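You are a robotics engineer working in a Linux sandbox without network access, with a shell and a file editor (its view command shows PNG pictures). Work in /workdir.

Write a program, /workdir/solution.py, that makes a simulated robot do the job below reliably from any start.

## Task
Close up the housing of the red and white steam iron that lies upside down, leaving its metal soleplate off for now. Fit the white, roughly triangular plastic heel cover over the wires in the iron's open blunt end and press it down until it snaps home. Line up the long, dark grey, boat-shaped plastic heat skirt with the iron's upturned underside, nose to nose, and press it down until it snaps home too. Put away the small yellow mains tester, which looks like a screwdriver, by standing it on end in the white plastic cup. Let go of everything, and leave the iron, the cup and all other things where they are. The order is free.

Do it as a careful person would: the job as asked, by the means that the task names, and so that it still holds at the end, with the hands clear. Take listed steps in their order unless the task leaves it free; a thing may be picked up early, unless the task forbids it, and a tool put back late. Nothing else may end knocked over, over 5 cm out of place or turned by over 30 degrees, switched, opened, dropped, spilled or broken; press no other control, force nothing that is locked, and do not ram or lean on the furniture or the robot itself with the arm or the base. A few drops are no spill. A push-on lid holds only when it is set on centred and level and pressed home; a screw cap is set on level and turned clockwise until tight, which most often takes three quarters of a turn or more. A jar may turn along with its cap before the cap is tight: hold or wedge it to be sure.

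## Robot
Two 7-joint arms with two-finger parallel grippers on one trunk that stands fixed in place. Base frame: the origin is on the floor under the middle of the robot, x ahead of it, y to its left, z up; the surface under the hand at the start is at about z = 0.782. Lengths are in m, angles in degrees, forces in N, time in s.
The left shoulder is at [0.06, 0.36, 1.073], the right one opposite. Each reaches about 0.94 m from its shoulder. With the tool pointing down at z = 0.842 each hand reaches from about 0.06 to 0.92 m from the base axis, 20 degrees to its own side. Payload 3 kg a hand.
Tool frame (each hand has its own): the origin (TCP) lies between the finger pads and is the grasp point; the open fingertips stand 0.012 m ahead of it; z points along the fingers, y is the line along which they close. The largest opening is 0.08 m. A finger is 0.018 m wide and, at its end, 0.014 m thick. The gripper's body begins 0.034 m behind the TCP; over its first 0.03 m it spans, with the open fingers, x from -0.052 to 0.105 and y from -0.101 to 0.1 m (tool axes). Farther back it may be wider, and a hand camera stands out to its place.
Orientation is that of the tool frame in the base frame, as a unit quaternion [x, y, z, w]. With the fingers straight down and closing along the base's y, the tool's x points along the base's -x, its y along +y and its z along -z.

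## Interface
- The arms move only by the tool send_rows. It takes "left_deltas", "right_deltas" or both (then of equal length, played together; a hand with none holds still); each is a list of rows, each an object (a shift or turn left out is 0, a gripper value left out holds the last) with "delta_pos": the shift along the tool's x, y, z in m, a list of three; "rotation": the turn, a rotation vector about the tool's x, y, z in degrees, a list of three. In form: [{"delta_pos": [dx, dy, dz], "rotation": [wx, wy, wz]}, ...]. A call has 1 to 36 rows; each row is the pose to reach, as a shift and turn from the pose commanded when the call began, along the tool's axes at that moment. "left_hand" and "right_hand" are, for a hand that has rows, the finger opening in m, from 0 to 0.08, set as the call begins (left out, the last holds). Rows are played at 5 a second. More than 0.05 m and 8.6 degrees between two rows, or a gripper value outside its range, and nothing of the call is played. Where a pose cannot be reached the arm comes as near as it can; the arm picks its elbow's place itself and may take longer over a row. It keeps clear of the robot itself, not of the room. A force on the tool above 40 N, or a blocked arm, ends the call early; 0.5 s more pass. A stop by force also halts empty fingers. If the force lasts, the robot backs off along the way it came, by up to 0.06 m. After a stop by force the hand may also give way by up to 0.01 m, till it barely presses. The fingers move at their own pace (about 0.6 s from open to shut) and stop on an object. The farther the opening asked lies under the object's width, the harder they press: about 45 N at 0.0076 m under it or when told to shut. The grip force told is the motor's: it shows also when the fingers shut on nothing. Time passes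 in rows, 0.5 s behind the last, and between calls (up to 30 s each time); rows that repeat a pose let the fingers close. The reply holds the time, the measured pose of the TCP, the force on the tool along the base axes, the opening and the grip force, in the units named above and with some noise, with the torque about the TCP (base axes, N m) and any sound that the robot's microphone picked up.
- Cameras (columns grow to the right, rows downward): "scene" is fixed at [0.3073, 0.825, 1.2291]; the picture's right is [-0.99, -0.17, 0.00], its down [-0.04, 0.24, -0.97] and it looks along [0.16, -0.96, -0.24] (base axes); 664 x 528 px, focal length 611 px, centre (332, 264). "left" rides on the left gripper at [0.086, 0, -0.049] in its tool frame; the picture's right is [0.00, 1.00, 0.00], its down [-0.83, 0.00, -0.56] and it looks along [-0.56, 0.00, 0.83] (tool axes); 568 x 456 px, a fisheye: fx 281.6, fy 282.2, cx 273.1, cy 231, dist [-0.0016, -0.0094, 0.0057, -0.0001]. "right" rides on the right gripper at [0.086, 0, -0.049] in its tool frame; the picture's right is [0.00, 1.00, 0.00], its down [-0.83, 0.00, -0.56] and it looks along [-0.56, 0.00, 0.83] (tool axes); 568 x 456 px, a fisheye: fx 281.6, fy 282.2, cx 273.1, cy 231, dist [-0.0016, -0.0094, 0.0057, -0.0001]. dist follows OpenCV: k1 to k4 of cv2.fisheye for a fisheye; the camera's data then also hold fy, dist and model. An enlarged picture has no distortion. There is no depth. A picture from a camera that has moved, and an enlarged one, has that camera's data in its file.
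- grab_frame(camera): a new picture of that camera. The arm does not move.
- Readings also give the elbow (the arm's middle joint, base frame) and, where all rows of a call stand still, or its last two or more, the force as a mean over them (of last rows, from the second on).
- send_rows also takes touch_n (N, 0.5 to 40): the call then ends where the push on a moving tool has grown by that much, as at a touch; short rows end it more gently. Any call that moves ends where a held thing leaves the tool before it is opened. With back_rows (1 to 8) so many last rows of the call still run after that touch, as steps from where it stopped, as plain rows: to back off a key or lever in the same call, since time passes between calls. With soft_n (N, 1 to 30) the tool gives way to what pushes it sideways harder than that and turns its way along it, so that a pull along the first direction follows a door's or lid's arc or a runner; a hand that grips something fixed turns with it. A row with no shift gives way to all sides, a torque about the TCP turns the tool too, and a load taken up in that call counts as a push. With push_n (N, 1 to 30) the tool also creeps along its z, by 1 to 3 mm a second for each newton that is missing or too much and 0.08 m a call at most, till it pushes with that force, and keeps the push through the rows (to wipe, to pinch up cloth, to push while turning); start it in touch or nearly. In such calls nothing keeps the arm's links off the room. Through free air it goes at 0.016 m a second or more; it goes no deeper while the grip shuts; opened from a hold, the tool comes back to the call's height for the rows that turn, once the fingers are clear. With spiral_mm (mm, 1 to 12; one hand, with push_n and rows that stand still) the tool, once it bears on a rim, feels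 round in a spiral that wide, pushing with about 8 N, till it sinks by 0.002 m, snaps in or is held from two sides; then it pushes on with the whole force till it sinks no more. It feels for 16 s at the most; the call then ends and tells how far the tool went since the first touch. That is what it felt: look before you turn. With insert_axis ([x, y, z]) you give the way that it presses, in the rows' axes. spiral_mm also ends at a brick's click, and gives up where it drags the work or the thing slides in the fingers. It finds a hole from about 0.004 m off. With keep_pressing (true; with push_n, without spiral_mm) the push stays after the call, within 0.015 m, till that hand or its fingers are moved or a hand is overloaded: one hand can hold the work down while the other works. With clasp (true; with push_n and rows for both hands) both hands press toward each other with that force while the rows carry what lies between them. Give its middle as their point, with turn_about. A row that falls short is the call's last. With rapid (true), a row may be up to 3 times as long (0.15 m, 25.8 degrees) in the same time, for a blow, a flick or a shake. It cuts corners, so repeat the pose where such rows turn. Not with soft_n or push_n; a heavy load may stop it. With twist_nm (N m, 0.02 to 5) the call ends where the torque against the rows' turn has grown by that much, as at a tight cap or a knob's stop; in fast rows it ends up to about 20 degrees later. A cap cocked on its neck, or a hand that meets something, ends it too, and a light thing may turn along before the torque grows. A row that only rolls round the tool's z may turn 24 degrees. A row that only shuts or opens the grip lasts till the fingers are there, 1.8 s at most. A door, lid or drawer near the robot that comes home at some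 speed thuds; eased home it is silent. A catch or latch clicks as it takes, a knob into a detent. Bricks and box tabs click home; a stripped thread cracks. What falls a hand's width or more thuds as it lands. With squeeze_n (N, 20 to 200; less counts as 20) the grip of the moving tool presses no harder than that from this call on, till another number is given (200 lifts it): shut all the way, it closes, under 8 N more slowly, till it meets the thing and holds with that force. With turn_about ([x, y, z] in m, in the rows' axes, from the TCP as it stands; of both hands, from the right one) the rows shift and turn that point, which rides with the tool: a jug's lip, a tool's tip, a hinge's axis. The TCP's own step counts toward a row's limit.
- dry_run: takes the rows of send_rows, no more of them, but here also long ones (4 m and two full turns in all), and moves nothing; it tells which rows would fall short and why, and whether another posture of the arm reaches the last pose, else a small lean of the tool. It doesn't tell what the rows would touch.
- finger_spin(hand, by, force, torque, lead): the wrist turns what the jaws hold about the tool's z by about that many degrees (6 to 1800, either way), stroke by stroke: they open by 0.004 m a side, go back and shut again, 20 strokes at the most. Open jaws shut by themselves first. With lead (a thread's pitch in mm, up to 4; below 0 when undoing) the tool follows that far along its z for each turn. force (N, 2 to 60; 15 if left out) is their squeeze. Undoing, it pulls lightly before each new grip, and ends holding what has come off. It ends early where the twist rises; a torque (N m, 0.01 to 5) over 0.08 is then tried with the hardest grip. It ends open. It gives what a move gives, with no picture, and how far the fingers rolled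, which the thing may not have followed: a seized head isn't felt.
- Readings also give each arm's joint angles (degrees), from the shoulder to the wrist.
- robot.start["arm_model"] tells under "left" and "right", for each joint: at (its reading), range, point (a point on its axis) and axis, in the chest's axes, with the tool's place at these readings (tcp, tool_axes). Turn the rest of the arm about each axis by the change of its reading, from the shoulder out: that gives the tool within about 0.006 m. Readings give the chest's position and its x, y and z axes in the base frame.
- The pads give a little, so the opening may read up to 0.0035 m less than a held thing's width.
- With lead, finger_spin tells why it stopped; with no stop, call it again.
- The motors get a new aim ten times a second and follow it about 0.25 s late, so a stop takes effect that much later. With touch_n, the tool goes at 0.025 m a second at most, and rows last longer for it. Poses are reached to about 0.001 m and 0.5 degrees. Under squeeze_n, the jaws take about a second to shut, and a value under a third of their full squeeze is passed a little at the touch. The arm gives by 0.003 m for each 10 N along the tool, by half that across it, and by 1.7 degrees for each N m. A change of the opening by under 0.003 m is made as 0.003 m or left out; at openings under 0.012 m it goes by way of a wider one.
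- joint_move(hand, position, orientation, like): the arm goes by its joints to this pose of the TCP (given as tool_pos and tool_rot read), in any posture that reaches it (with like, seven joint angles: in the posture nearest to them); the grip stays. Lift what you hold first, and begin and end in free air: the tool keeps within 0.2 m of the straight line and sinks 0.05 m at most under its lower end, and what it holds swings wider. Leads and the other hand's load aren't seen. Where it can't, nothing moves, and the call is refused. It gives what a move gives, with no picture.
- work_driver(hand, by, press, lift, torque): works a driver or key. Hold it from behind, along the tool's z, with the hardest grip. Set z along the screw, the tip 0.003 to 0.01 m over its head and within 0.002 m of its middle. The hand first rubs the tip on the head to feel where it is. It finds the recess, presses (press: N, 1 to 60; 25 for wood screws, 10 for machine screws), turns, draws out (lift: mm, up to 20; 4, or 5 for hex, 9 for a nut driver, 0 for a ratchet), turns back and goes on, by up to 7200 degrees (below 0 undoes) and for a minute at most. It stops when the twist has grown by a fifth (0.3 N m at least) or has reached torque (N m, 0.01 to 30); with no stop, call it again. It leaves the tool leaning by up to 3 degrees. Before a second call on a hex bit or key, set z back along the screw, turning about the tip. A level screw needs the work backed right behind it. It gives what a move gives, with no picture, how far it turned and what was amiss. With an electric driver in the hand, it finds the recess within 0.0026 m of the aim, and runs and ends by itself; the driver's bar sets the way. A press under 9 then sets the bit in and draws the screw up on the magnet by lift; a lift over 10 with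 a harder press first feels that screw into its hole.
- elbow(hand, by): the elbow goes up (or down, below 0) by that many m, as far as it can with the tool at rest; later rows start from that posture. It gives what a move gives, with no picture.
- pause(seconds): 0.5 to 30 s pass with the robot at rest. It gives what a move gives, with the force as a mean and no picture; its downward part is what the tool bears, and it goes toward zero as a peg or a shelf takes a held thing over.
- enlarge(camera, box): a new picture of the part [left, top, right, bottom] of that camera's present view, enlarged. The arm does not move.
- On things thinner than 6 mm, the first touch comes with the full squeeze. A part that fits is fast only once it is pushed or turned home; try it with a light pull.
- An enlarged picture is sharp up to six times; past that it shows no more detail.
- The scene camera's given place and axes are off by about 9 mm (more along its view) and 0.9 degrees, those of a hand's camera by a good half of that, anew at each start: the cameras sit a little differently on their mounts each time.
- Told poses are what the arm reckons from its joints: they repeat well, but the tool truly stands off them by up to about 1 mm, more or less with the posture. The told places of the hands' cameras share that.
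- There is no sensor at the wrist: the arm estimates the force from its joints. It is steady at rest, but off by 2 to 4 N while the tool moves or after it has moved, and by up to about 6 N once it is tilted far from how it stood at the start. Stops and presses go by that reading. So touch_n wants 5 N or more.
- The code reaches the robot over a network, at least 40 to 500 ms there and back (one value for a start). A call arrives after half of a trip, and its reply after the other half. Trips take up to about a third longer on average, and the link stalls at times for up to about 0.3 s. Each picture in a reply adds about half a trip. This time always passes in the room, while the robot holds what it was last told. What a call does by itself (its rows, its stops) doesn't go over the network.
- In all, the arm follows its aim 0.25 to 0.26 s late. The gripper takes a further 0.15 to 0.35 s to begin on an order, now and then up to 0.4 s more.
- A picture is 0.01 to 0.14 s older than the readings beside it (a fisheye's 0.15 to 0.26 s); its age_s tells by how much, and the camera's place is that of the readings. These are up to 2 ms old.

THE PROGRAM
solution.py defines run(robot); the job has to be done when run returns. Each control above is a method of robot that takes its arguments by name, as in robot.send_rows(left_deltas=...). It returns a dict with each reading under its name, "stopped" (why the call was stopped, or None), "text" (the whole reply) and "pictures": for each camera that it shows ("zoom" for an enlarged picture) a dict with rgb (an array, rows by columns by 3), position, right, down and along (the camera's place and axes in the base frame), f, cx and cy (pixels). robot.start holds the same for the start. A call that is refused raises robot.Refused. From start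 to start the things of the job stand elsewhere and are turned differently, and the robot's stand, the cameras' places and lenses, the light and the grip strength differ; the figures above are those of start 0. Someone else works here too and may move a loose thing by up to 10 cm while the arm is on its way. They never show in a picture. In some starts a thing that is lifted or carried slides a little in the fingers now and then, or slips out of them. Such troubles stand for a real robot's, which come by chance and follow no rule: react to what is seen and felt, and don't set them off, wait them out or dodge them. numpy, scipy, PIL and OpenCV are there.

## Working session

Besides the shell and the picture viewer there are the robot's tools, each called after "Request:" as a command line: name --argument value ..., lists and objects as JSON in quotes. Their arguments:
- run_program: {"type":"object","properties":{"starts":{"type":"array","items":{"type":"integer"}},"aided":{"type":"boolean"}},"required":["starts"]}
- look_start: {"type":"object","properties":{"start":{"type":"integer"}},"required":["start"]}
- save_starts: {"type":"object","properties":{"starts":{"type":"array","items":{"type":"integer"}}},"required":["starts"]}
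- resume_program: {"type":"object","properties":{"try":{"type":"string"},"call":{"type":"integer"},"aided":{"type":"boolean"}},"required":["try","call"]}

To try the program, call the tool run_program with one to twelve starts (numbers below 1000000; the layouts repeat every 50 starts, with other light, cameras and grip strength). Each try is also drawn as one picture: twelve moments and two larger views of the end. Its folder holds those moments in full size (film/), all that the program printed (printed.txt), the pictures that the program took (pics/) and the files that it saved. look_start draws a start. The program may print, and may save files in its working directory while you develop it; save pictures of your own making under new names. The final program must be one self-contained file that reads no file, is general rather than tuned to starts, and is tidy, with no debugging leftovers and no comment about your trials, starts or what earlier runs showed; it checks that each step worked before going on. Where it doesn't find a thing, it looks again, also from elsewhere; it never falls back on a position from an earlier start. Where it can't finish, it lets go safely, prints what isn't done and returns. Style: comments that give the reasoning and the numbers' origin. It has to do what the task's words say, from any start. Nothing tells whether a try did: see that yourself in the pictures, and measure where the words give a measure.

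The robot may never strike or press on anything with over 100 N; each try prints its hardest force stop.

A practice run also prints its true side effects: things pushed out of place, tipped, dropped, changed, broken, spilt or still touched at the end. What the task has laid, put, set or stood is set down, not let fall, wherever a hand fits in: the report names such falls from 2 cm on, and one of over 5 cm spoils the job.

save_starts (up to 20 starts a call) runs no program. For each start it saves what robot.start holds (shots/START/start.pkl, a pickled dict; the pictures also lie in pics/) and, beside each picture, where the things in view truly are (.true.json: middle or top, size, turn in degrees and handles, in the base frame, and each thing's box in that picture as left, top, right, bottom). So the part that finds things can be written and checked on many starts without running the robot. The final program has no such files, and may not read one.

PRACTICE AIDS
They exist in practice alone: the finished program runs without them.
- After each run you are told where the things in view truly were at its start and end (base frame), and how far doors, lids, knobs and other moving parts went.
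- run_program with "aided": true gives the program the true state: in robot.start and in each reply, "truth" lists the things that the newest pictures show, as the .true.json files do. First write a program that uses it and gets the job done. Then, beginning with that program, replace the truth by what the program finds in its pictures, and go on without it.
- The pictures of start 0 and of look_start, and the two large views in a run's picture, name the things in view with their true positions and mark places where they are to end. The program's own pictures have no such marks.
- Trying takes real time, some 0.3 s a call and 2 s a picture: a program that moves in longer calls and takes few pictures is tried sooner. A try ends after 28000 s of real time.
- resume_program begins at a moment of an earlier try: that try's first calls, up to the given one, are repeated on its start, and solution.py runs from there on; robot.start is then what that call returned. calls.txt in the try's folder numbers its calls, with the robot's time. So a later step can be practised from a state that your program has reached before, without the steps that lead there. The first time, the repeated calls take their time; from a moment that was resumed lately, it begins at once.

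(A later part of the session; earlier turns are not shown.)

```bash
cd /workdir && ls && wc -l src/*.py && cat mk.sh && cat src/p1.py src/p2.py
```

```text
__pycache__
base.py
c1.py
c2.py
fit.py
lib.py
m1.pkl
mb.py
mc.py
mh.pkl
mh.py
mk.sh
ms.pkl
ms.py
of2.py
off.py
old
pics
runs
see.py
shots
solution.py
src
st.py
start0
t.py
tr.sh
vis.py
   98 src/dbg.py
   83 src/p1.py
  130 src/p2.py
  336 src/p3.py
  220 src/p4.py
  561 src/p5.py
    1 src/st.py
   21 src/x1.py
   22 src/x2.py
   22 src/x3.py
   14 src/x4.py
 1508 total
#!/bin/sh
# mk.sh -> development build; mk.sh final -> the program alone
cd /workdir; cat src/p1.py src/p2.py src/p3.py src/p4.py src/p5.py > solution.py
[ "$1" = final ] || cat src/dbg.py $1 >> solution.py
python -m py_compile solution.py && wc -l solution.py
"""Snap the heat skirt and the heel cover onto the iron, and stand the mains tester in the cup.

Both hand cameras first look the bench over from many sides. Those pictures calibrate the cameras' mounts and show
where the things are: each is known by a wire model of its edges, which is searched for and then fitted to the
pictures. Every grip and every placing is preceded by a new look, and a step that goes wrong is begun again from
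what the cameras then show.

Poses are 4 x 4 matrices in metres. The parts' own dimensions are written in millimetres.
"""
import functools
import itertools
from typing import NamedTuple

import cv2
import numpy as np
from scipy.interpolate import make_interp_spline
from scipy.ndimage import maximum_filter
from scipy.optimize import least_squares
from scipy.spatial.transform import Rotation

# ---------------------------------------------------------------------------------------------------------- poses

UP = np.array([0.0, 0.0, 1.0])


def unit(v):
    v = np.asarray(v, float)
    return v / np.linalg.norm(v, axis=-1, keepdims=True)


def pose(rotation, position):
    T = np.eye(4)
    T[:3, :3], T[:3, 3] = rotation, position
    return T


def shift(x=0.0, y=0.0, z=0.0):
    return pose(np.eye(3), (x, y, z))


def mm(x=0.0, y=0.0, z=0.0):
    return shift(x / 1000, y / 1000, z / 1000)


def turn(axis, degrees):
    return pose(Rotation.from_euler(axis, degrees, degrees=True).as_matrix(), (0, 0, 0))


def spin(vector):
    return pose(Rotation.from_rotvec(vector).as_matrix(), (0, 0, 0))


def inverse(T):
    return pose(T[:3, :3].T, -T[:3, :3].T @ T[:3, 3])


def apply(T, points):
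    return np.asarray(points, float) @ T[:3, :3].T + T[:3, 3]


def place(T):
    return T[:3, 3]


def rotvec(T):
    return Rotation.from_matrix(T[:3, :3]).as_rotvec()


def axes(z, y, position=(0, 0, 0)):
    """The pose with this z axis whose y axis lies nearest to the given one."""
    z = unit(z)
    y = unit(np.asarray(y) - z * np.dot(y, z))
    return pose(np.column_stack([np.cross(y, z), y, z]), position)


def angle(a, b):
    return np.degrees(np.linalg.norm(rotvec(inverse(a) @ b)))


def near(a, b, distance, degrees=180):
    return np.linalg.norm(place(b) - place(a)) <= distance and angle(a, b) <= degrees


# --------------------------------------------------------------------------------------------------- wire models

# A model is an array with one row for each short piece of edge:
#   POINT, TANGENT  where the piece is and which way it runs
#   FACING, CONE    it shows from within the cone (a cosine) round that direction
#   STEP            how the colour on its left differs from that on its right, or ANY where the background decides
#   RADIUS          for the outline of a round body: how far left of the POINT, which is on the axis, the edge shows
POINT, TANGENT, FACING, STEP, CONE, RADIUS = slice(0, 3), slice(3, 6), slice(6, 9), slice(9, 12), 12, 13
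BRIGHTER, REDDER, YELLOWER = np.eye(3)
ANY = np.zeros(3)
# A square edge shows as long as one of its two faces does: 135 degrees, less 10 for grazing views.
SQUARE = 125


def edge(corners, step=ANY, facing=UP, flare=0, cone=70, smooth=False, spacing=3.0, radius=0.0):
    """An edge through corners given in mm. Flare tips its facing to the right by so many degrees."""
    corners = np.array(corners, float)
    along = np.r_[0, np.cumsum(np.linalg.norm(np.diff(corners, axis=0), axis=1))]
    line = make_interp_spline(along, corners / 1000, k=3 if smooth else 1)
    count = max(2, round(along[-1] / spacing))
    at = (np.arange(count) + 0.5) * along[-1] / count
    tangent = unit(line(at, 1))
    facing = Rotation.from_rotvec(tangent * flare, degrees=True).apply(unit(facing))
    looks = np.tile(np.r_[step, np.cos(np.radians(cone))], (count, 1))
    radius = np.interp(at, along, np.broadcast_to(radius, along.shape)) / 1000
    return np.column_stack([line(at), tangent, facing, looks, radius])


def level(corners, z):
    return [(x, y, z) for x, y in corners]


def circle(x, y, z, radius, spacing=2.0, **options):
    """A level circle, run anticlockwise so that its inside is on the left."""
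    angles = np.linspace(0, 2 * np.pi, 13)
    corners = level(zip(x + radius * np.cos(angles), y + radius * np.sin(angles)), z)
    return edge(corners, smooth=True, spacing=spacing, **options)


def placed(T, model):
    model = model.copy()
    model[:, POINT] = apply(T, model[:, POINT])
    for part in (TANGENT, FACING):
        model[:, part] = model[:, part] @ T[:3, :3].T
    return model


def both_sides(*edges):
    """The edges and their mirror images in y. Those run backwards, so that their left stays the same side."""
    model = np.vstack(edges)
    return np.vstack([model, model * np.r_[1, -1, 1, -1, 1, -1, 1, -1, 1, 1, 1, 1, 1, 1]])


# All dimensions below were triangulated from close pictures of the parts, to about half a millimetre.

# Housing, as it lies: origin at half height on its centre plane, x toward the nose, z up.
FLANK = dict(facing=(0, 1, -0.6), cone=65, smooth=True)
TANK_WINDOW = (-0.7, -0.2, -0.7)
HOUSING = both_sides(
    # the red oval round the handle, the blue-grey tank window, the red stripe up the nose
    edge([(-34.8, 26.4, -46.5), (-72.6, 26.7, -45.4), (-104.3, 26.6, -40), (-120.1, 27.3, -32.9), (-127.1, 29.4, -23.8),
          (-126.6, 32.8, -11.7), (-115.2, 39.7, 2.5), (-87.2, 45.4, 13.6), (-29.1, 49.9, 19.8), (28.8, 41.7, 18.1),
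          (58.4, 30.9, 12.1), (74.3, 21.3, 2.4), (77.8, 13.1, -11.9), (69.8, 11.9, -25.6)], REDDER, **FLANK),
    edge([(78.1, 29.8, 31.9), (61.8, 35, 28.7), (25.1, 44.7, 25.3), (-19.7, 50.8, 25), (-51.6, 52.8, 27.8),
          (-67.6, 53, 31.7)], TANK_WINDOW, **FLANK),
    edge([(-68.1, 53.1, 33.8), (-52.3, 55.6, 39.3), (-15.5, 56.8, 44), (32, 50, 44.7), (63.7, 40.4, 42.4),
          (79.8, 32.4, 39.1)], TANK_WINDOW, **FLANK),
    edge([(85.1, 7.3, -20.7), (108.6, 7.8, 7.4), (128.3, 7.7, 36.2)], REDDER, (0.4, 1, -0.6), cone=65),
    # what still shows from above with the skirt on: the side wall's top at the heel, and the lug for the cover
    edge([(-103, -52.8, 52), (-124, -50.7, 52)], BRIGHTER, (0, 0.2, 1), cone=45, spacing=1.5),
    edge(level([(-143, -53.4), (-137, -53.4), (-137, -46.2), (-143, -46.2), (-143, -53.4)], 55.6), BRIGHTER,
         cone=45, spacing=1.5))

# Heat skirt: origin under its middle, x toward the nose.
SKIRT = np.vstack([
    # the rim's top, which is cut down along the middle of the left side
    edge([(-102.7, -59.4, 14), (-69.1, -62.5, 15.2), (-35.2, -62.8, 15.1), (-1.4, -59.8, 15.2), (37.3, -51.3, 15.1),
          (75.9, -38, 12.6), (100.2, -25.9, 11.6), (120.2, -12.9, 12.7)], cone=65, smooth=True),
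    edge([(120.2, 15.1, 11), (102.3, 25.4, 13.7), (84.9, 35.3, 12.4)], cone=65),
    edge([(67.8, 42.2, 3.2), (39.8, 52.3, 3.4), (9.9, 59.6, 3.6), (-20.2, 63.4, 3.6)], cone=65, smooth=True),
    edge([(-32.3, 63.5, 11.4), (-54.5, 63.7, 11.9), (-78.5, 62.9, 10.6), (-102.7, 60.5, 10.5)], cone=65, smooth=True),
    # where the floor meets the rim, and the rear edge
    edge([(-103.6, -53.7, 4.2), (-70.3, -56.3, 4.7), (-34.9, -56.5, 4.5), (0.5, -53, 4.7), (40.6, -44.2, 2.7),
          (80, -26.9, 5.4), (100.3, -17.5, 2.7), (117.6, -7.7, 1.1)], BRIGHTER, (0, 0.4, 1), cone=60, smooth=True),
    edge([(117, 7.3, 3.1), (97.7, 18.7, 4.1), (79.1, 29, 2.6)], BRIGHTER, (0, -0.6, 1), cone=55),
    edge([(-40, 60.4, 3.4), (-70.2, 59.8, 3), (-103.4, 56.9, 2.5)], BRIGHTER, (0, -0.6, 1), cone=55),
    edge([(-123.2, -32.9, 2.8), (-123.2, -47.9, 2.9)], cone=60),
    edge([(-122.9, 47.9, 3.1), (-124.7, 26, 3.2)], cone=60),
    # the lower edge, for views from the side
    edge([(-115.2, 56.6, 1.9), (-70.2, 62.7, 1.8), (-19.8, 63, 1.9), (30.7, 54.7, 1.9), (81, 36.1, 2),
          (116.8, 15, 1.7)], BRIGHTER, (0, 1, -0.6), cone=60, smooth=True),
    # brass contacts, screw posts, holes
    both_sides(circle(-90.2, 20, 6.9, 4, spacing=1.5, step=YELLOWER),
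               circle(-102.1, 34, 15.7, 1.1, spacing=1.2, step=-BRIGHTER, cone=45)),
    circle(-113.1, -38.9, 3, 5, cone=45), circle(-54.1, 4.6, 2.7, 8.8, cone=50), circle(33.1, 2, 2.3, 10.3, cone=60),
    circle(-71.6, -5.6, 3.4, 8.2, step=-BRIGHTER, cone=40),
    edge(level([(-38.9, 19.5), (-28.8, 6.3), (-17, 12), (-27.2, 27.9), (-38.9, 19.5)], 3), cone=55)])

# Heel cover: origin in its middle, x toward the tip, z out of its hollow side. A wall 10 mm high runs round it,
# and a bar of 9 x 15 x 120 mm closes its wide end.
WALL = [(63, 0), (60.8, 7.6), (51, 18.6), (31, 30.9), (1, 45.4), (-29, 53.7), (-54, 55.8)]
BAR = [(-54, 60), (-62.7, 60), (-62.7, 0)]
HOLLOW = np.vstack([
    both_sides(edge(level([(60.6, 0), (58.9, 6.6), (49.6, 16.9), (29.9, 28.7), (0, 42.9), (-29.4, 50.8), (-54, 52.9)],
                          4.4), -BRIGHTER, flare=-35, cone=45, smooth=True),
               edge([(-54, 0, 7.5), (-54, 60, 7.5)], flare=45)),
    circle(18.7, 0, 4.3, 4, step=BRIGHTER, cone=60),
    circle(18.7, 0, 4.3, 1.4, spacing=1.0, step=-BRIGHTER, cone=60)])
COVER = np.vstack([HOLLOW, both_sides(
    edge(level(WALL, 4.5), flare=45, cone=SQUARE, smooth=True),
    edge(level(WALL, -5.5), flare=135, cone=SQUARE, smooth=True),
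    edge(level(BAR, 7.5), flare=45, cone=SQUARE),
    edge(level(BAR, -7.5), flare=135, cone=SQUARE),
    edge([(-62.7, 59.8, 7.5), (-62.7, 59.8, -7.5)], facing=(-1, 1, 0), cone=SQUARE, spacing=1.5))])

# Its outline as one polygon.
HALF_FACE = np.array(level(WALL, 5) + level([(-54, 60), (-62.7, 60), (-62.7, 40), (-62.7, 20), (-62.7, 0)], 7.5)) / 1000
FACE = np.vstack([HALF_FACE, HALF_FACE[-2:0:-1] * (1, -1, 1)])

# Mains tester: origin in its middle, x toward the blade. Only its yellow part is modelled: the outline and both ends.
TESTER = np.vstack([
    both_sides(edge([(x, 0, 0) for x in (-64, -14, -2, 8, 14, 16.5, 42)], YELLOWER, cone=180,
                    radius=(-7.2, -7, -5.2, -6.3, -6.3, -3.6, -3.6))),
    placed(mm(-64.5) @ turn('y', -90), circle(0, 0, 0, 6.8, spacing=1.5, step=-YELLOWER, flare=90, cone=60)),
    placed(mm(42) @ turn('y', 90), circle(0, 0, 0, 3.6, spacing=1.5, step=-YELLOWER, flare=90, cone=60))])

# Cup: origin under its middle. The rim's outer and inner edge, and the foot.
CUP = np.vstack([circle(0, 0, 98, 36.8, spacing=4), circle(0, 0, 98, 35, spacing=4, step=-BRIGHTER),
                 circle(0, 0, 0, 27.5, spacing=4, flare=90, cone=75)])
```

```bash
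cd /workdir && cat src/p3.py
```

```text
# -------------------------------------------------------------------------------------------------------- cameras

# The hand camera in the tool frame (z along its view, y down its picture), from the robot's description.
MOUNT = axes((-0.5621, 0, 0.8271), (-0.8271, 0, -0.5621), (0.086, 0, -0.049))
# Heights of the table and of the board on which the iron lies.
TABLE, BOARD = 0.782, 0.806
# An edge counts half where the logarithm of the colour changes by this much a pixel, a few times the grain.
FAINT = 0.03


class View:
    """One picture of a hand camera, with the pose and the lens of that camera."""

    def __init__(self, picture, tool, hand):
        self.rgb, self.tool, self.hand = picture['rgb'], tool, hand
        self.T = self.told = axes(picture['along'], picture['down'], place(tool @ MOUNT))
        self.focal = np.array([picture['f'], picture.get('fy', picture['f'])])
        self.centre = np.array([picture['cx'], picture['cy']])
        self.dist = picture['dist'] if picture.get('model') == 'fisheye' else None

    def correct(self, error):
        """Allow for the mount's shift and turn (tool axes) and for the offset of the whole arm (base axes)."""
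        turned = self.tool @ spin(error[3:6]) @ inverse(self.tool) @ self.told
        self.T = pose(turned[:3, :3], place(self.told) + self.tool[:3, :3] @ error[:3] + error[6:])
        return self

    @property
    def eye(self):
        return place(self.T)

    def colours(self):
        """Brightness, redness and yellowness as logarithms, whose steps do not depend on light or colour cast."""
        r, g, b = np.log(cv2.GaussianBlur(self.rgb.astype(np.float32), (0, 0), 0.7) + 12).transpose(2, 0, 1)
        return np.dstack([(r + g + b) / 3, r - g, (r + g) / 2 - b])

    def bend(self, theta):
        return np.polyval(np.r_[self.dist[::-1], 1.0], theta * theta)

    def project(self, points):
        p = (points - self.eye) @ self.T[:3, :3]
        if self.dist is None:
            scale = 1 / np.maximum(p[..., 2], 1e-4)
        else:
            off_axis = np.hypot(p[..., 0], p[..., 1]) + 1e-12
            theta = np.arctan2(off_axis, p[..., 2])
            scale = theta * self.bend(theta) / off_axis
        return self.centre + self.focal * p[..., :2] * scale[..., None]

    def rays(self, pixels):
        """Directions, in the base frame, of pixels of a whole (fisheye) picture."""
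        flat = (pixels - self.centre) / self.focal
        bent = theta = np.linalg.norm(flat, axis=-1, keepdims=True) + 1e-12
        for _ in range(4):
            theta = bent / self.bend(theta)
        return np.concatenate([flat / bent * np.sin(theta), np.cos(theta)], -1) @ self.T[:3, :3].T

    def inside(self, pixels, margin=6):
        return ((pixels > margin) & (pixels < np.array(self.rgb.shape[1::-1]) - 1 - margin)).all(-1)


def viewpoint(eye, target, right):
    """The tool pose that puts the camera at eye, looking at target, with about this direction as its right."""
    along = unit(np.subtract(target, eye))
    return axes(along, np.cross(along, right), eye) @ inverse(MOUNT)


def grid(xs, ys, z):
    x, y = np.meshgrid(xs, ys)
    return np.stack([x, y, np.full_like(x, z)], -1)


def sample(image, pixels, interpolation=cv2.INTER_LINEAR):
    return cv2.remap(image, pixels.astype(np.float32), None, interpolation, borderMode=cv2.BORDER_REPLICATE)


def yellow(view):
    """The tester's yellowness is 0.7 and more; the board and the brass parts stay under 0.5."""
    return view.colours[..., 2] > 0.55


def pale(view):
    """White plastic is at least a third as bright as the brightest things, and less coloured than the board."""
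    bright, *hue = view.colours.transpose(2, 0, 1)
    return (bright > np.percentile(bright, 97) - 1) & (np.hypot(*hue) < 0.2)


def shows_as(colour, view, points):
    """Which of the points have this colour in the view."""
    pixels = view.project(points)
    return (sample(np.float32(colour(view)), pixels[None])[0] > 0.5) & view.inside(pixels)


def keypoints(view, cell=0.0008):
    """SIFT points, taken in a plan view of the bench so that they look alike from all sides."""
    plane = grid(np.arange(0.35, 1.0, cell), np.arange(-0.35, 0.3, cell), BOARD)
    pixels = view.project(plane)
    plan = sample(cv2.cvtColor(view.rgb, cv2.COLOR_RGB2GRAY), pixels, cv2.INTER_CUBIC)
    mask = cv2.erode(view.inside(pixels).astype(np.uint8), np.ones((15, 15)))
    found, codes = cv2.SIFT_create(2500, contrastThreshold=0.02).detectAndCompute(cv2.createCLAHE(2.0).apply(plan), mask)
    offsets = np.array([(*k.pt, 0) for k in found]).reshape(-1, 3) * cell
    return view.project(plane[0, 0] + offsets), codes


def ray_gaps(a, b, pixels_a, pixels_b):
    """By how much the rays of matched pixels miss each other, and at what height they pass."""
    ray_a, ray_b = a.rays(pixels_a), b.rays(pixels_b)
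    normal, base = np.cross(ray_a, ray_b), b.eye - a.eye
    sine = np.linalg.norm(normal, axis=1) + 1e-9
    reach = np.sum(np.cross(base, ray_b) * normal, 1) / sine ** 2
    return normal @ base / sine, a.eye[2] + reach * ray_a[:, 2]


def calibrate(views):
    """Find both mounts' errors, and the left arm's offset from the right, that make the views' rays meet.

    The mounts are told only to about 5 mm and half a degree, while the parts must be set to within 2 mm.
    Returns the errors by hand, as View.correct takes them, and the median gap that is left between rays.
    """
    keys = [(view, *keypoints(view)) for view in views]
    keys = [key for key in keys if len(key[1]) > 20]
    pairs = []
    for i, (a, points_a, codes_a) in enumerate(keys):
        for b, points_b, codes_b in keys[:i]:
            clear = [m for m, second in cv2.BFMatcher().knnMatch(codes_a, codes_b, k=2)
                     if m.distance < 0.75 * second.distance]
            in_a, in_b = points_a[[m.queryIdx for m in clear]], points_b[[m.trainIdx for m in clear]]
            gap, height = ray_gaps(a, b, in_a, in_b)
            plausible = (np.abs(gap) < 0.03) & (np.abs(height - BOARD) < 0.11)
            if plausible.sum() > 5:
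                pairs.append((a, b, in_a[plausible], in_b[plausible]))

    def by_hand(x):
        return {'left': x[:9], 'right': np.r_[x[9:], 0, 0, 0]}

    def misfit(x):
        for view in views:
            view.correct(by_hand(x)[view.hand])
        return np.concatenate([ray_gaps(*pair)[0] * 1000 for pair in pairs] + [x / 0.02])

    x = np.zeros(15)
    for tolerance in (3, 1, 0.4):  # mm: false matches lose their weight step by step
        x = least_squares(misfit, x, loss='cauchy', f_scale=tolerance, x_scale=0.01).x
    return by_hand(x), np.median(np.abs(misfit(x))) / 1000 if pairs else np.inf


# ------------------------------------------------------------------------------------- finding models in pictures

def outline(model, eye):
    """For each piece of a placed model: where it shows from this eye, which way is left of it, and if it shows."""
    sight = unit(model[:, POINT] - eye)
    left = np.cross(model[:, TANGENT], sight)
    sine = np.linalg.norm(left, axis=1) + 1e-9
    left /= sine[:, None]
    # Cones wider than a half space belong to outlines, and are measured square to the edge.
    limit = model[:, CONE] * np.where(model[:, CONE] < 0, sine, 1)
    shows = (-np.sum(model[:, FACING] * sight, 1) >= limit) & (sine > 0.4)
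    return model[:, POINT] + left * model[:, RADIUS, None], left, shows


def edge_field(view, step, blur):
    """The picture's edges as complex numbers of size 0 to 1 that point uphill (for ANY: at twice the angle)."""
    image = (view.colours @ np.float32(step))[..., None] if any(step) else view.colours
    down, right = np.gradient(image, axis=(0, 1))
    slope, power = right + 1j * down, np.sum(right ** 2 + down ** 2, 2) + FAINT ** 2
    field = slope[..., 0] / np.sqrt(power) if any(step) else np.sum(slope ** 2, 2) / power
    return cv2.GaussianBlur(np.dstack([field.real, field.imag]), (0, 0), blur)


def search(model, start, plane, views, span, turns, cell):
    """Slide the model from start by up to span in plane's x and y, at all these turns about plane's z.

    Returns the three poses at which the most edges of the pictures run along the model's.
    """
    model = placed(inverse(plane) @ start, model)
    steps, border = int(span / cell), int(np.linalg.norm(model[:, :2], axis=1).max() / cell) + 6
    ticks, size = cell * np.arange(-steps - border, steps + border + 1), 2 * steps + 1

    @functools.cache
    def fields(step):
        return [edge_field(v, step, 0.6 * cell * v.focal[0] / np.linalg.norm(v.eye - place(start))) for v in views]

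    # Pieces in the same layer of cells that look alike and show in the same views share one map of support.
    eyes, layers = apply(inverse(plane), [view.eye for view in views]), {}
    for t, degrees in enumerate(turns):
        turned = placed(turn('z', degrees), model)
        shown = np.transpose([outline(turned, eye)[2] for eye in eyes])
        cells = np.round(outline(turned, eyes.mean(0))[0] / cell).astype(int) + (border, border, 0)
        for piece, (i, j, height), shows in zip(turned, cells, shown):
            if shows.any():
                kind = tuple(np.round(piece[TANGENT] * 4)), tuple(np.flatnonzero(shows))
                layers.setdefault((height, tuple(piece[STEP])), {}).setdefault(kind, []).append((t, i, j))

    score = np.zeros((len(turns), size, size), np.float32)
    for (height, step), kinds in layers.items():
        points, seen = apply(plane, grid(ticks, ticks, height * cell)), {}
        for k in {k for _, showing in kinds for k in showing}:
            # The edges that view k shows in this layer, and how its pixels move along the plane's three axes.
            pixels = views[k].project(points)
            seen[k] = (sample(fields(step)[k], pixels).view(np.complex64)[..., 0] * views[k].inside(pixels),
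                       np.complex64([(views[k].project(points + 1e-4 * axis) - pixels) @ (1, 1j)
                                     for axis in plane[:3, :3].T]))
        for (tangent, showing), cells in kinds.items():
            support = 0
            for found, moves in map(seen.get, showing):
                undo = 1j * np.tensordot(np.float32(tangent), moves, 1).conj()  # turns the piece's left to angle 0
                support = support + (found * (undo / (np.abs(undo) + 1e-9)) ** (1 if any(step) else 2)).real
            for t, i, j in cells:
                score[t] += support[j:j + size, i:i + size]
    peaks = np.argwhere(score == maximum_filter(score, 7))
    peaks = peaks[np.argsort(-score[tuple(peaks.T)])[:3]]
    return [plane @ shift((i - steps) * cell, (j - steps) * cell) @ turn('z', turns[t]) @ inverse(plane) @ start
            for t, j, i in peaks]


def probe(view, model, reach):
    """Look for the picture's edge within about reach to the left and right of each piece of a placed model.

    Returns, for the pieces that show: their points, their left, the edge's offset, its strength (0 to 1), and the
    offset's uncertainty (0.3 mm for the model and half a pixel for the picture).
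    """
    points, left, shows = outline(model, view.eye)
    shows &= view.inside(view.project(points))
    if not shows.any():
        return None
    model, points, left = model[shows], points[shows], left[shows]
    pixel = np.linalg.norm(points - view.eye, axis=1, keepdims=True) / view.focal[0]
    width = np.maximum(reach / pixel, 1.2)
    count = int(4 * width.max()) + 3
    offsets = np.arange(-count, count + 1) / 2
    lines = points[:, None] + (left * pixel)[:, None] * offsets[:, None]
    along = (model[:, TANGENT] * pixel)[:, None]
    profile = np.mean([sample(view.colours, view.project(lines + k * along)) for k in (-1.5, 0, 1.5)], 0)
    slope = (profile[:, 3:-1] - profile[:, 1:-3]) / 2 + (profile[:, 4:] - profile[:, :-4]) / 4
    slope = np.where(model[:, STEP].any(1)[:, None], np.einsum('ijk,ik->ij', slope, model[:, STEP]),
                     np.linalg.norm(slope, axis=2))
    before, peak, after, offsets = slope[:, :-2], slope[:, 1:-1], slope[:, 2:], offsets[3:-3]
    is_edge = (peak >= before) & (peak > after) & (peak > 0)
    strength = np.where(is_edge, (1 + peak) * peak ** 2 / (peak ** 2 + FAINT ** 2), 0)
    best = np.argmax(strength * np.exp(-0.5 * (offsets / width) ** 2), 1)
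    before, peak, after, strength = (a[np.arange(len(best)), best] for a in (before, peak, after, strength))
    vertex = np.clip((before - after) / np.minimum(before - 2 * peak + after, -1e-9), -1, 1) / 4
    pixel = pixel[:, 0]
    return points, left, (offsets[best] + vertex) * pixel, np.minimum(strength, 1), np.hypot(0.0003, pixel / 2)


def refine(bodies, views, hand=None):
    """Fit bodies, each a model, a rough pose and its slack, to the same views.

    The slack says how far the pose may be off: three shifts and three turns (radians) in the body's own axes.
    Arms stand off their readings by about a millimetre, so each view may shift as a whole, except those of the hand
    that is going to act. Returns the poses and, for each, the share of its edges that the pictures bear out.
    """
    poses, first = [body[1] for body in bodies], 6 * len(bodies)
    slack = np.concatenate([body[2] for body in bodies] + [[0.0002 if v.hand == hand else 0.0015] * 3 for v in views])
    total = np.zeros(len(slack))
    for reach in (0.003, 0.002, 0.0012, 0.0007, 0.0005):
        hits = []
        for k, (model, _, _) in enumerate(bodies):
            for i, view in enumerate(views):
                own = slice(first + 3 * i, first + 3 * i + 3)
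                T = shift(*total[own]) @ poses[k]
                if hit := probe(view, placed(T, model), reach):
                    points, left, *measured = hit
                    local = left @ T[:3, :3]
                    effect = np.zeros((len(points), len(slack)))
                    effect[:, 6 * k:6 * k + 6] = np.c_[local, np.cross(apply(inverse(T), points), local)]
                    effect[:, own] = left
                    hits.append((np.full(len(points), k), effect, *measured))
        if not hits:
            return poses, np.zeros(len(bodies))
        owner, effect, offset, strength, noise = map(np.concatenate, zip(*hits))
        change = np.zeros(len(slack))
        for _ in range(5):
            # Pieces that disagree with the rest lose their weight. Neighbours err alike, so four count as one.
            outlying = 1 + ((offset - effect @ change) / np.maximum(noise, reach / 2)) ** 2
            weighted = effect.T * strength / (2 * noise * outlying) ** 2
            change = np.linalg.solve(weighted @ effect + np.diag(slack ** -2), weighted @ offset - total / slack ** 2)
        total += change
        poses = [T @ shift(*step[:3]) @ spin(step[3:]) for T, step in zip(poses, change[:first].reshape(-1, 6))]
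    borne_out = strength * np.exp(-0.5 * ((offset - effect @ change) / noise) ** 2)
    return poses, np.array([borne_out[owner == k].sum() / max(20, np.sum(owner == k)) for k in range(len(bodies))])


def best_fit(model, guesses, slack, views, hand=None):
    """Refine each guess; return the best pose and its share of edges borne out."""
    fits = [refine([(model, guess, slack)], views, hand) for guess in guesses]
    poses, shares = max(fits, key=lambda fit: fit[1][0])
    return poses[0], shares[0]


def newly_pale(before, after):
    """Mark what has turned white or pale grey between two whole pictures from nearly the same pose."""
    pixels = np.dstack(np.meshgrid(*map(np.arange, after.rgb.shape[1::-1])))
    change = after.colours - sample(before.colours, before.project(after.eye + 0.4 * after.rays(pixels)))
    change -= np.median(change, axis=(0, 1))  # the exposure
    change = cv2.blur(np.maximum(change[..., 0], 2 * np.hypot(change[..., 1], change[..., 2])), (3, 3))
    marked = np.float32((change > 0.07) & pale(after))  # about three times the grain
    return cv2.GaussianBlur(cv2.morphologyEx(marked, cv2.MORPH_OPEN, np.ones((3, 3))), (0, 0), 1.5)


def fill_masks(corners, masks, views, climbers=200, steps=25):
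    """Poses, best first, in which a plate covers the most of what the masks mark and the least of the rest.

    The plate's corners are those of its upper face, anticlockwise. Each pose is climbed to by ever smaller random
    steps, from a place that most of the views mark.
    """
    def covered(view, running_sum):
        # Where the plate's side shows, the outline is that of its far face, and elsewhere that of the near one.
        eyes = np.einsum('nij,ni->nj', turns, view.eye - places)[:, None]
        side = -np.sign(np.sum(outward * (eyes - corners), 2) * eyes[..., 2])
        points = corners * np.dstack([np.ones_like(side)] * 2 + [side])
        pixels = view.project(points @ turns.transpose(0, 2, 1) + places[:, None])
        # The sum over a polygon is that of the running sums along its outline (Green's theorem).
        following = np.roll(pixels, -1, 1)
        middles, rises = (pixels + following) / 2, (following - pixels)[..., 1]
        return -np.sum(sample(running_sum, middles) * rises, 1) * np.sign(eyes[:, 0, 2])

    outward = np.cross(np.roll(corners, -1, 0) - np.roll(corners, 1, 0), UP)
    running_sums = [np.cumsum(mask - 0.4, 1) for mask in masks]  # under a half, since parts may be hidden
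    rng, bench = np.random.default_rng(0), [(0.3, -0.55, TABLE), (1.05, 0.35, TABLE + 0.15)]
    places = rng.uniform(*bench, (20000, 3))
    around = places[:, None] + rng.normal(0, 0.01, (8, 3))
    marked = sum(sample(mask, view.project(around)).sum(1) for mask, view in zip(masks, views))
    turns, places = Rotation.random(climbers, rng).as_matrix(), places[np.argsort(-marked)[:climbers]]
    for spread in np.geomspace(1, 0.02, 40):
        step = rng.normal(0, spread, (steps * climbers, 6))
        step[:climbers] = 0
        turns = Rotation.from_rotvec(step[:, :3]).as_matrix() @ np.tile(turns, (steps, 1, 1))
        places = np.clip(np.tile(places, (steps, 1)) + 0.04 * step[:, 3:], *bench)
        score = sum(map(covered, views, running_sums))
        best = score.reshape(steps, climbers).argmax(0) * climbers + np.arange(climbers)
        turns, places, score = turns[best], places[best], score[best]
    return [pose(turns[k], places[k]) for k in np.argsort(-score)]
```

```bash
cd /workdir && cat src/p4.py
```

```text
# ----------------------------------------------------------------------------------------------------------- arms

# Fingers straight down, closing along y, with the camera toward the robot. This turn is its own inverse.
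DOWN = turn('y', 180)
# A hand at this height clears the iron, the tallest thing on the bench, by 0.1 m.
CRUISE = 1.06
# The force reading is off by up to 4 N in motion, so a touch has to be stronger than that.
TOUCH = 7


class Setback(Exception):
    """A step has not gone as it should, and has to be begun again."""


class Grip(NamedTuple):
    """A way to hold a thing."""
    pose: np.ndarray   # of the tool, in the thing's frame
    opening: float     # of the fingers before and after
    thickness: tuple   # the least and the most that they may read when shut
    slack: np.ndarray  # how the thing can shift and turn in them, as refine takes it
    entry: float = 0   # the open hand comes down this far along its x from the pose, and then slides in


class Link:
    """The robot's controls, with the newest readings and a count of the snaps heard, less the pops that undid them."""

    def __init__(self, robot):
        self.robot, self.readings, self.snaps = robot, dict(robot.start), 0
        self.arms = Arm(self, 'left'), Arm(self, 'right')

    def call(self, control, **arguments):
        try:
            reply = getattr(self.robot, control)(**arguments)
        except self.robot.Refused as why:
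            raise Setback(f'{control} was refused: {why}') from None
        self.readings.update(reply)
        heard = reply['text'].partition('heard:')[2].partition('\n')[0]
        self.snaps += heard.count('snap') - heard.count('pop')
        return reply


class Arm:
    """One arm with its gripper and camera. Its poses are in the calibrated frame that both arms share."""

    def __init__(self, link, name):
        self.link, self.name = link, name
        self.side = 1 if name == 'left' else -1
        self.error = np.zeros(9)
        self.lens = link.readings['pictures'].get(name)
        self.load = None  # the thing in the fingers,
        self.grip = None  # the way it was taken,
        self.hold = None  # and the tool's pose in its frame as last measured

    def reading(self, what):
        return self.link.readings[f'{self.name}_{what}']

    @property
    def told(self):
        return pose(Rotation.from_quat(self.reading('tool_rot')).as_matrix(), self.reading('tool_pos'))

    @property
    def pose(self):
        return shift(*self.error[6:]) @ self.told

    @property
    def load_pose(self):
        return self.pose @ inverse(self.hold)

    def twist(self, T):
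        """Split an orientation into the wrist's twist from the middle of its range (degrees) and the tool's lean.

        The last joint turns 166 degrees each way from a heading of 64 degrees toward the other arm; a hand that
        leans toward that arm gets further round. Paths are laid in these terms, so that they never try to go round
        through the joint's stop.
        """
        _, _, z, w = Rotation.from_matrix((T @ DOWN)[:3, :3]).as_quat()
        heading, least = np.degrees(2 * np.arctan2(z, w)), 20 * self.side - 180
        return (heading + 64 * self.side - least) % 360 + least, rotvec(T @ DOWN @ turn('z', -heading))

    def path(self, waypoints, step):
        """Poses from here through the waypoints, no more than step and 8.3 degrees (a row's limit: 8.6) apart."""
        poses, a = [], self.pose
        for b in waypoints:
            (twist_a, lean_a), (twist_b, lean_b) = self.twist(a), self.twist(b)

            def between(t):
                return (shift(*place(a) + t * (place(b) - place(a))) @ spin(lean_a + t * (lean_b - lean_a))
                        @ turn('z', twist_a + t * (twist_b - twist_a) - 64 * self.side) @ DOWN)

            degrees = 10 * max(angle(between(t), between(t + 0.1)) for t in (0, 0.45, 0.9))
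            count = int(max(np.linalg.norm(place(b) - place(a)) / step, degrees / 8.3)) + 1
            poses += [between(t) for t in np.arange(1, count + 1) / count]
            a = b
        return poses

    def rows(self, start, poses):
        steps = [inverse(start) @ T for T in poses]
        return {f'{self.name}_deltas': [{'delta_pos': place(T).tolist(), 'rotation': np.degrees(rotvec(T)).tolist()}
                                        for T in steps]}

    def send(self, start, poses, width=None, touch=None):
        """Play poses as rows, and check that the load is still there. Returns why the call stopped, if it did."""
        options = {key: value for key, value in ((f'{self.name}_hand', width), ('touch_n', touch)) if value is not None}
        stopped = self.link.call('send_rows', **self.rows(start, poses), **options)['stopped']
        for arm in self.link.arms:
            arm.check_load()
        return stopped

    def check_load(self):
        told_so = f'({self.name} hand): the held thing left' in self.link.readings['text']
        if self.load and (told_so or self.reading('width') < self.grip.thickness[0]):
            thing, thing.pose, thing.astray, self.load = self.load, self.load_pose, True, None
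            raise Setback(f'the {thing.name} slipped out of the {self.name} hand')

    def move(self, *waypoints, step=0.04, width=None, touch=None):
        """Go through the waypoints. Returns whether it ended early at a touch, which only touch allows."""
        start, poses = self.pose, self.path(waypoints, step) + [waypoints[-1]] * 2
        for first in range(0, len(poses), 36):
            part = poses[first:first + 36]
            if stopped := self.send(start, part, width, touch):
                if touch:
                    return True
                raise Setback(f'the {self.name} arm was {stopped}')
            start, width = part[-1], None
        if not near(self.pose, waypoints[-1], 0.008, 4):
            raise Setback(f'the {self.name} arm fell short of its goal')
        return False

    def flight(self, goal):
        """Waypoints to a goal: straight if it is close by, else over everything."""
        if near(self.pose, goal, 0.04, 15):
            return [goal]
        return [shift(z=max(0, CRUISE - T[2, 3])) @ T for T in (self.pose, goal)] + [goal]

    def fly(self, goal, width=None):
        if width is not None or not near(self.pose, goal, 0.002, 1):
            self.move(*self.flight(goal), width=width)

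    def reaches(self, goal):
        if abs(self.twist(goal)[0]) > 155:
            return False
        poses = self.path(self.flight(goal), 0.1)
        poses = poses[::-int(np.ceil(len(poses) / 36))][::-1]
        return 'short by' not in self.link.call('dry_run', **self.rows(self.pose, poses))['text']

    def park(self):
        """Go high up in front of its own shoulder, out of the other arm's way."""
        goal = shift(0.55, 0.42 * self.side, 1.15) @ turn('z', -64 * self.side) @ DOWN
        try:
            self.fly(goal)
        except Setback:  # a stretched arm cannot go straight up, but it can draw in toward a point over its shoulder
            self.nudge(0.1 * unit((0.06, 0.36 * self.side, 1.4) - place(self.pose)))
            self.fly(goal)

    def nudge(self, way):
        """Shift the empty hand slowly by this vector, or by as much of it as the arm can reach."""
        goal = shift(*way) @ self.pose
        self.send(self.pose, self.path([goal], 0.02) + [goal])

    def carry(self, *poses, **options):
        """Like move, with the waypoints given for the load."""
        return self.move(*(T @ self.hold for T in poses), **options)

    def set_fingers(self, width):
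        """Five rows at rest cover the gripper's delay and its travel. Returns why it stopped early, if it did."""
        rows = self.rows(self.pose, [self.pose] * 5)
        return self.link.call('send_rows', **rows, **{f'{self.name}_hand': width})['stopped']

    def close_on(self, thing, grip):
        """Grip the thing where the hand now is, and check by the opening that it holds the part that was meant."""
        if self.set_fingers(0.0) or not grip.thickness[0] <= self.reading('width') <= grip.thickness[1]:
            self.set_fingers(grip.opening)
            raise Setback(f'the {self.name} hand missed the {thing.name}')
        self.load, self.grip, self.hold = thing, grip, inverse(thing.pose) @ self.pose

    def release(self, distance):
        """Let go, and back out along the fingers."""
        self.load.pose, self.load = self.load_pose, None
        self.set_fingers(self.grip.opening)
        self.nudge(-distance * self.pose[:3, 2])

    def set_down(self, depth):
        """Lower the load by up to depth until it touches, and let go."""
        self.move(shift(z=-depth) @ self.pose, step=0.005, touch=TOUCH)
        self.release(0.04)

    def press_home(self):
        """Press straight down in steps of 2 mm until a snap is heard; then ease off. Returns whether it snapped.

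        Push fits take 30 N at the most, and these are home within 7 mm. The arm gives by about a millimetre for each
        newton here, so the steps raise the force gently, and what the tool has not followed has to be taken back.
        """
        snaps, top, sent = self.link.snaps, self.pose[2, 3], 0.0
        while (self.link.snaps == snaps and self.reading('wrist_force')[2] < 33 and sent < 0.05
               and top - self.pose[2, 3] < 0.012):
            if self.send(self.pose, [mm(z=-2) @ self.pose] * 2):
                return self.link.snaps > snaps
            sent += 0.002
        self.send(self.pose, [shift(z=sent - (top - self.pose[2, 3])) @ self.pose] * 3)
        return self.link.snaps > snaps

    def look(self, target=None, radius=None):
        """Take a picture: the whole view, or an enlargement of what lies within radius of the target."""
        if target is None or self.lens is None:
            picture = self.lens = self.link.call('grab_frame', camera=self.name)['pictures'][self.name]
        else:
            whole = View(self.lens, self.told, self.name)
            whole.T = self.pose @ MOUNT
            middle = whole.project(np.asarray(target))
            half = whole.focal[0] * np.arctan(radius / np.linalg.norm(target - whole.eye))
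            box = np.clip([middle - half, middle + half], 0, np.array(whole.rgb.shape[1::-1]) - 1)
            picture = self.link.call('enlarge', camera=self.name, box=box.astype(int).ravel().tolist())['pictures']['zoom']
        return View(picture, self.told, self.name).correct(self.error)

    def watch(self, frame, eye):
        """Put the camera at eye (mm in frame), facing frame's origin, with the hand above it, clear of the bench."""
        eye = apply(frame, np.array(eye) / 1000)
        self.fly(viewpoint(eye, place(frame), np.cross(UP, place(frame) - eye)))
```

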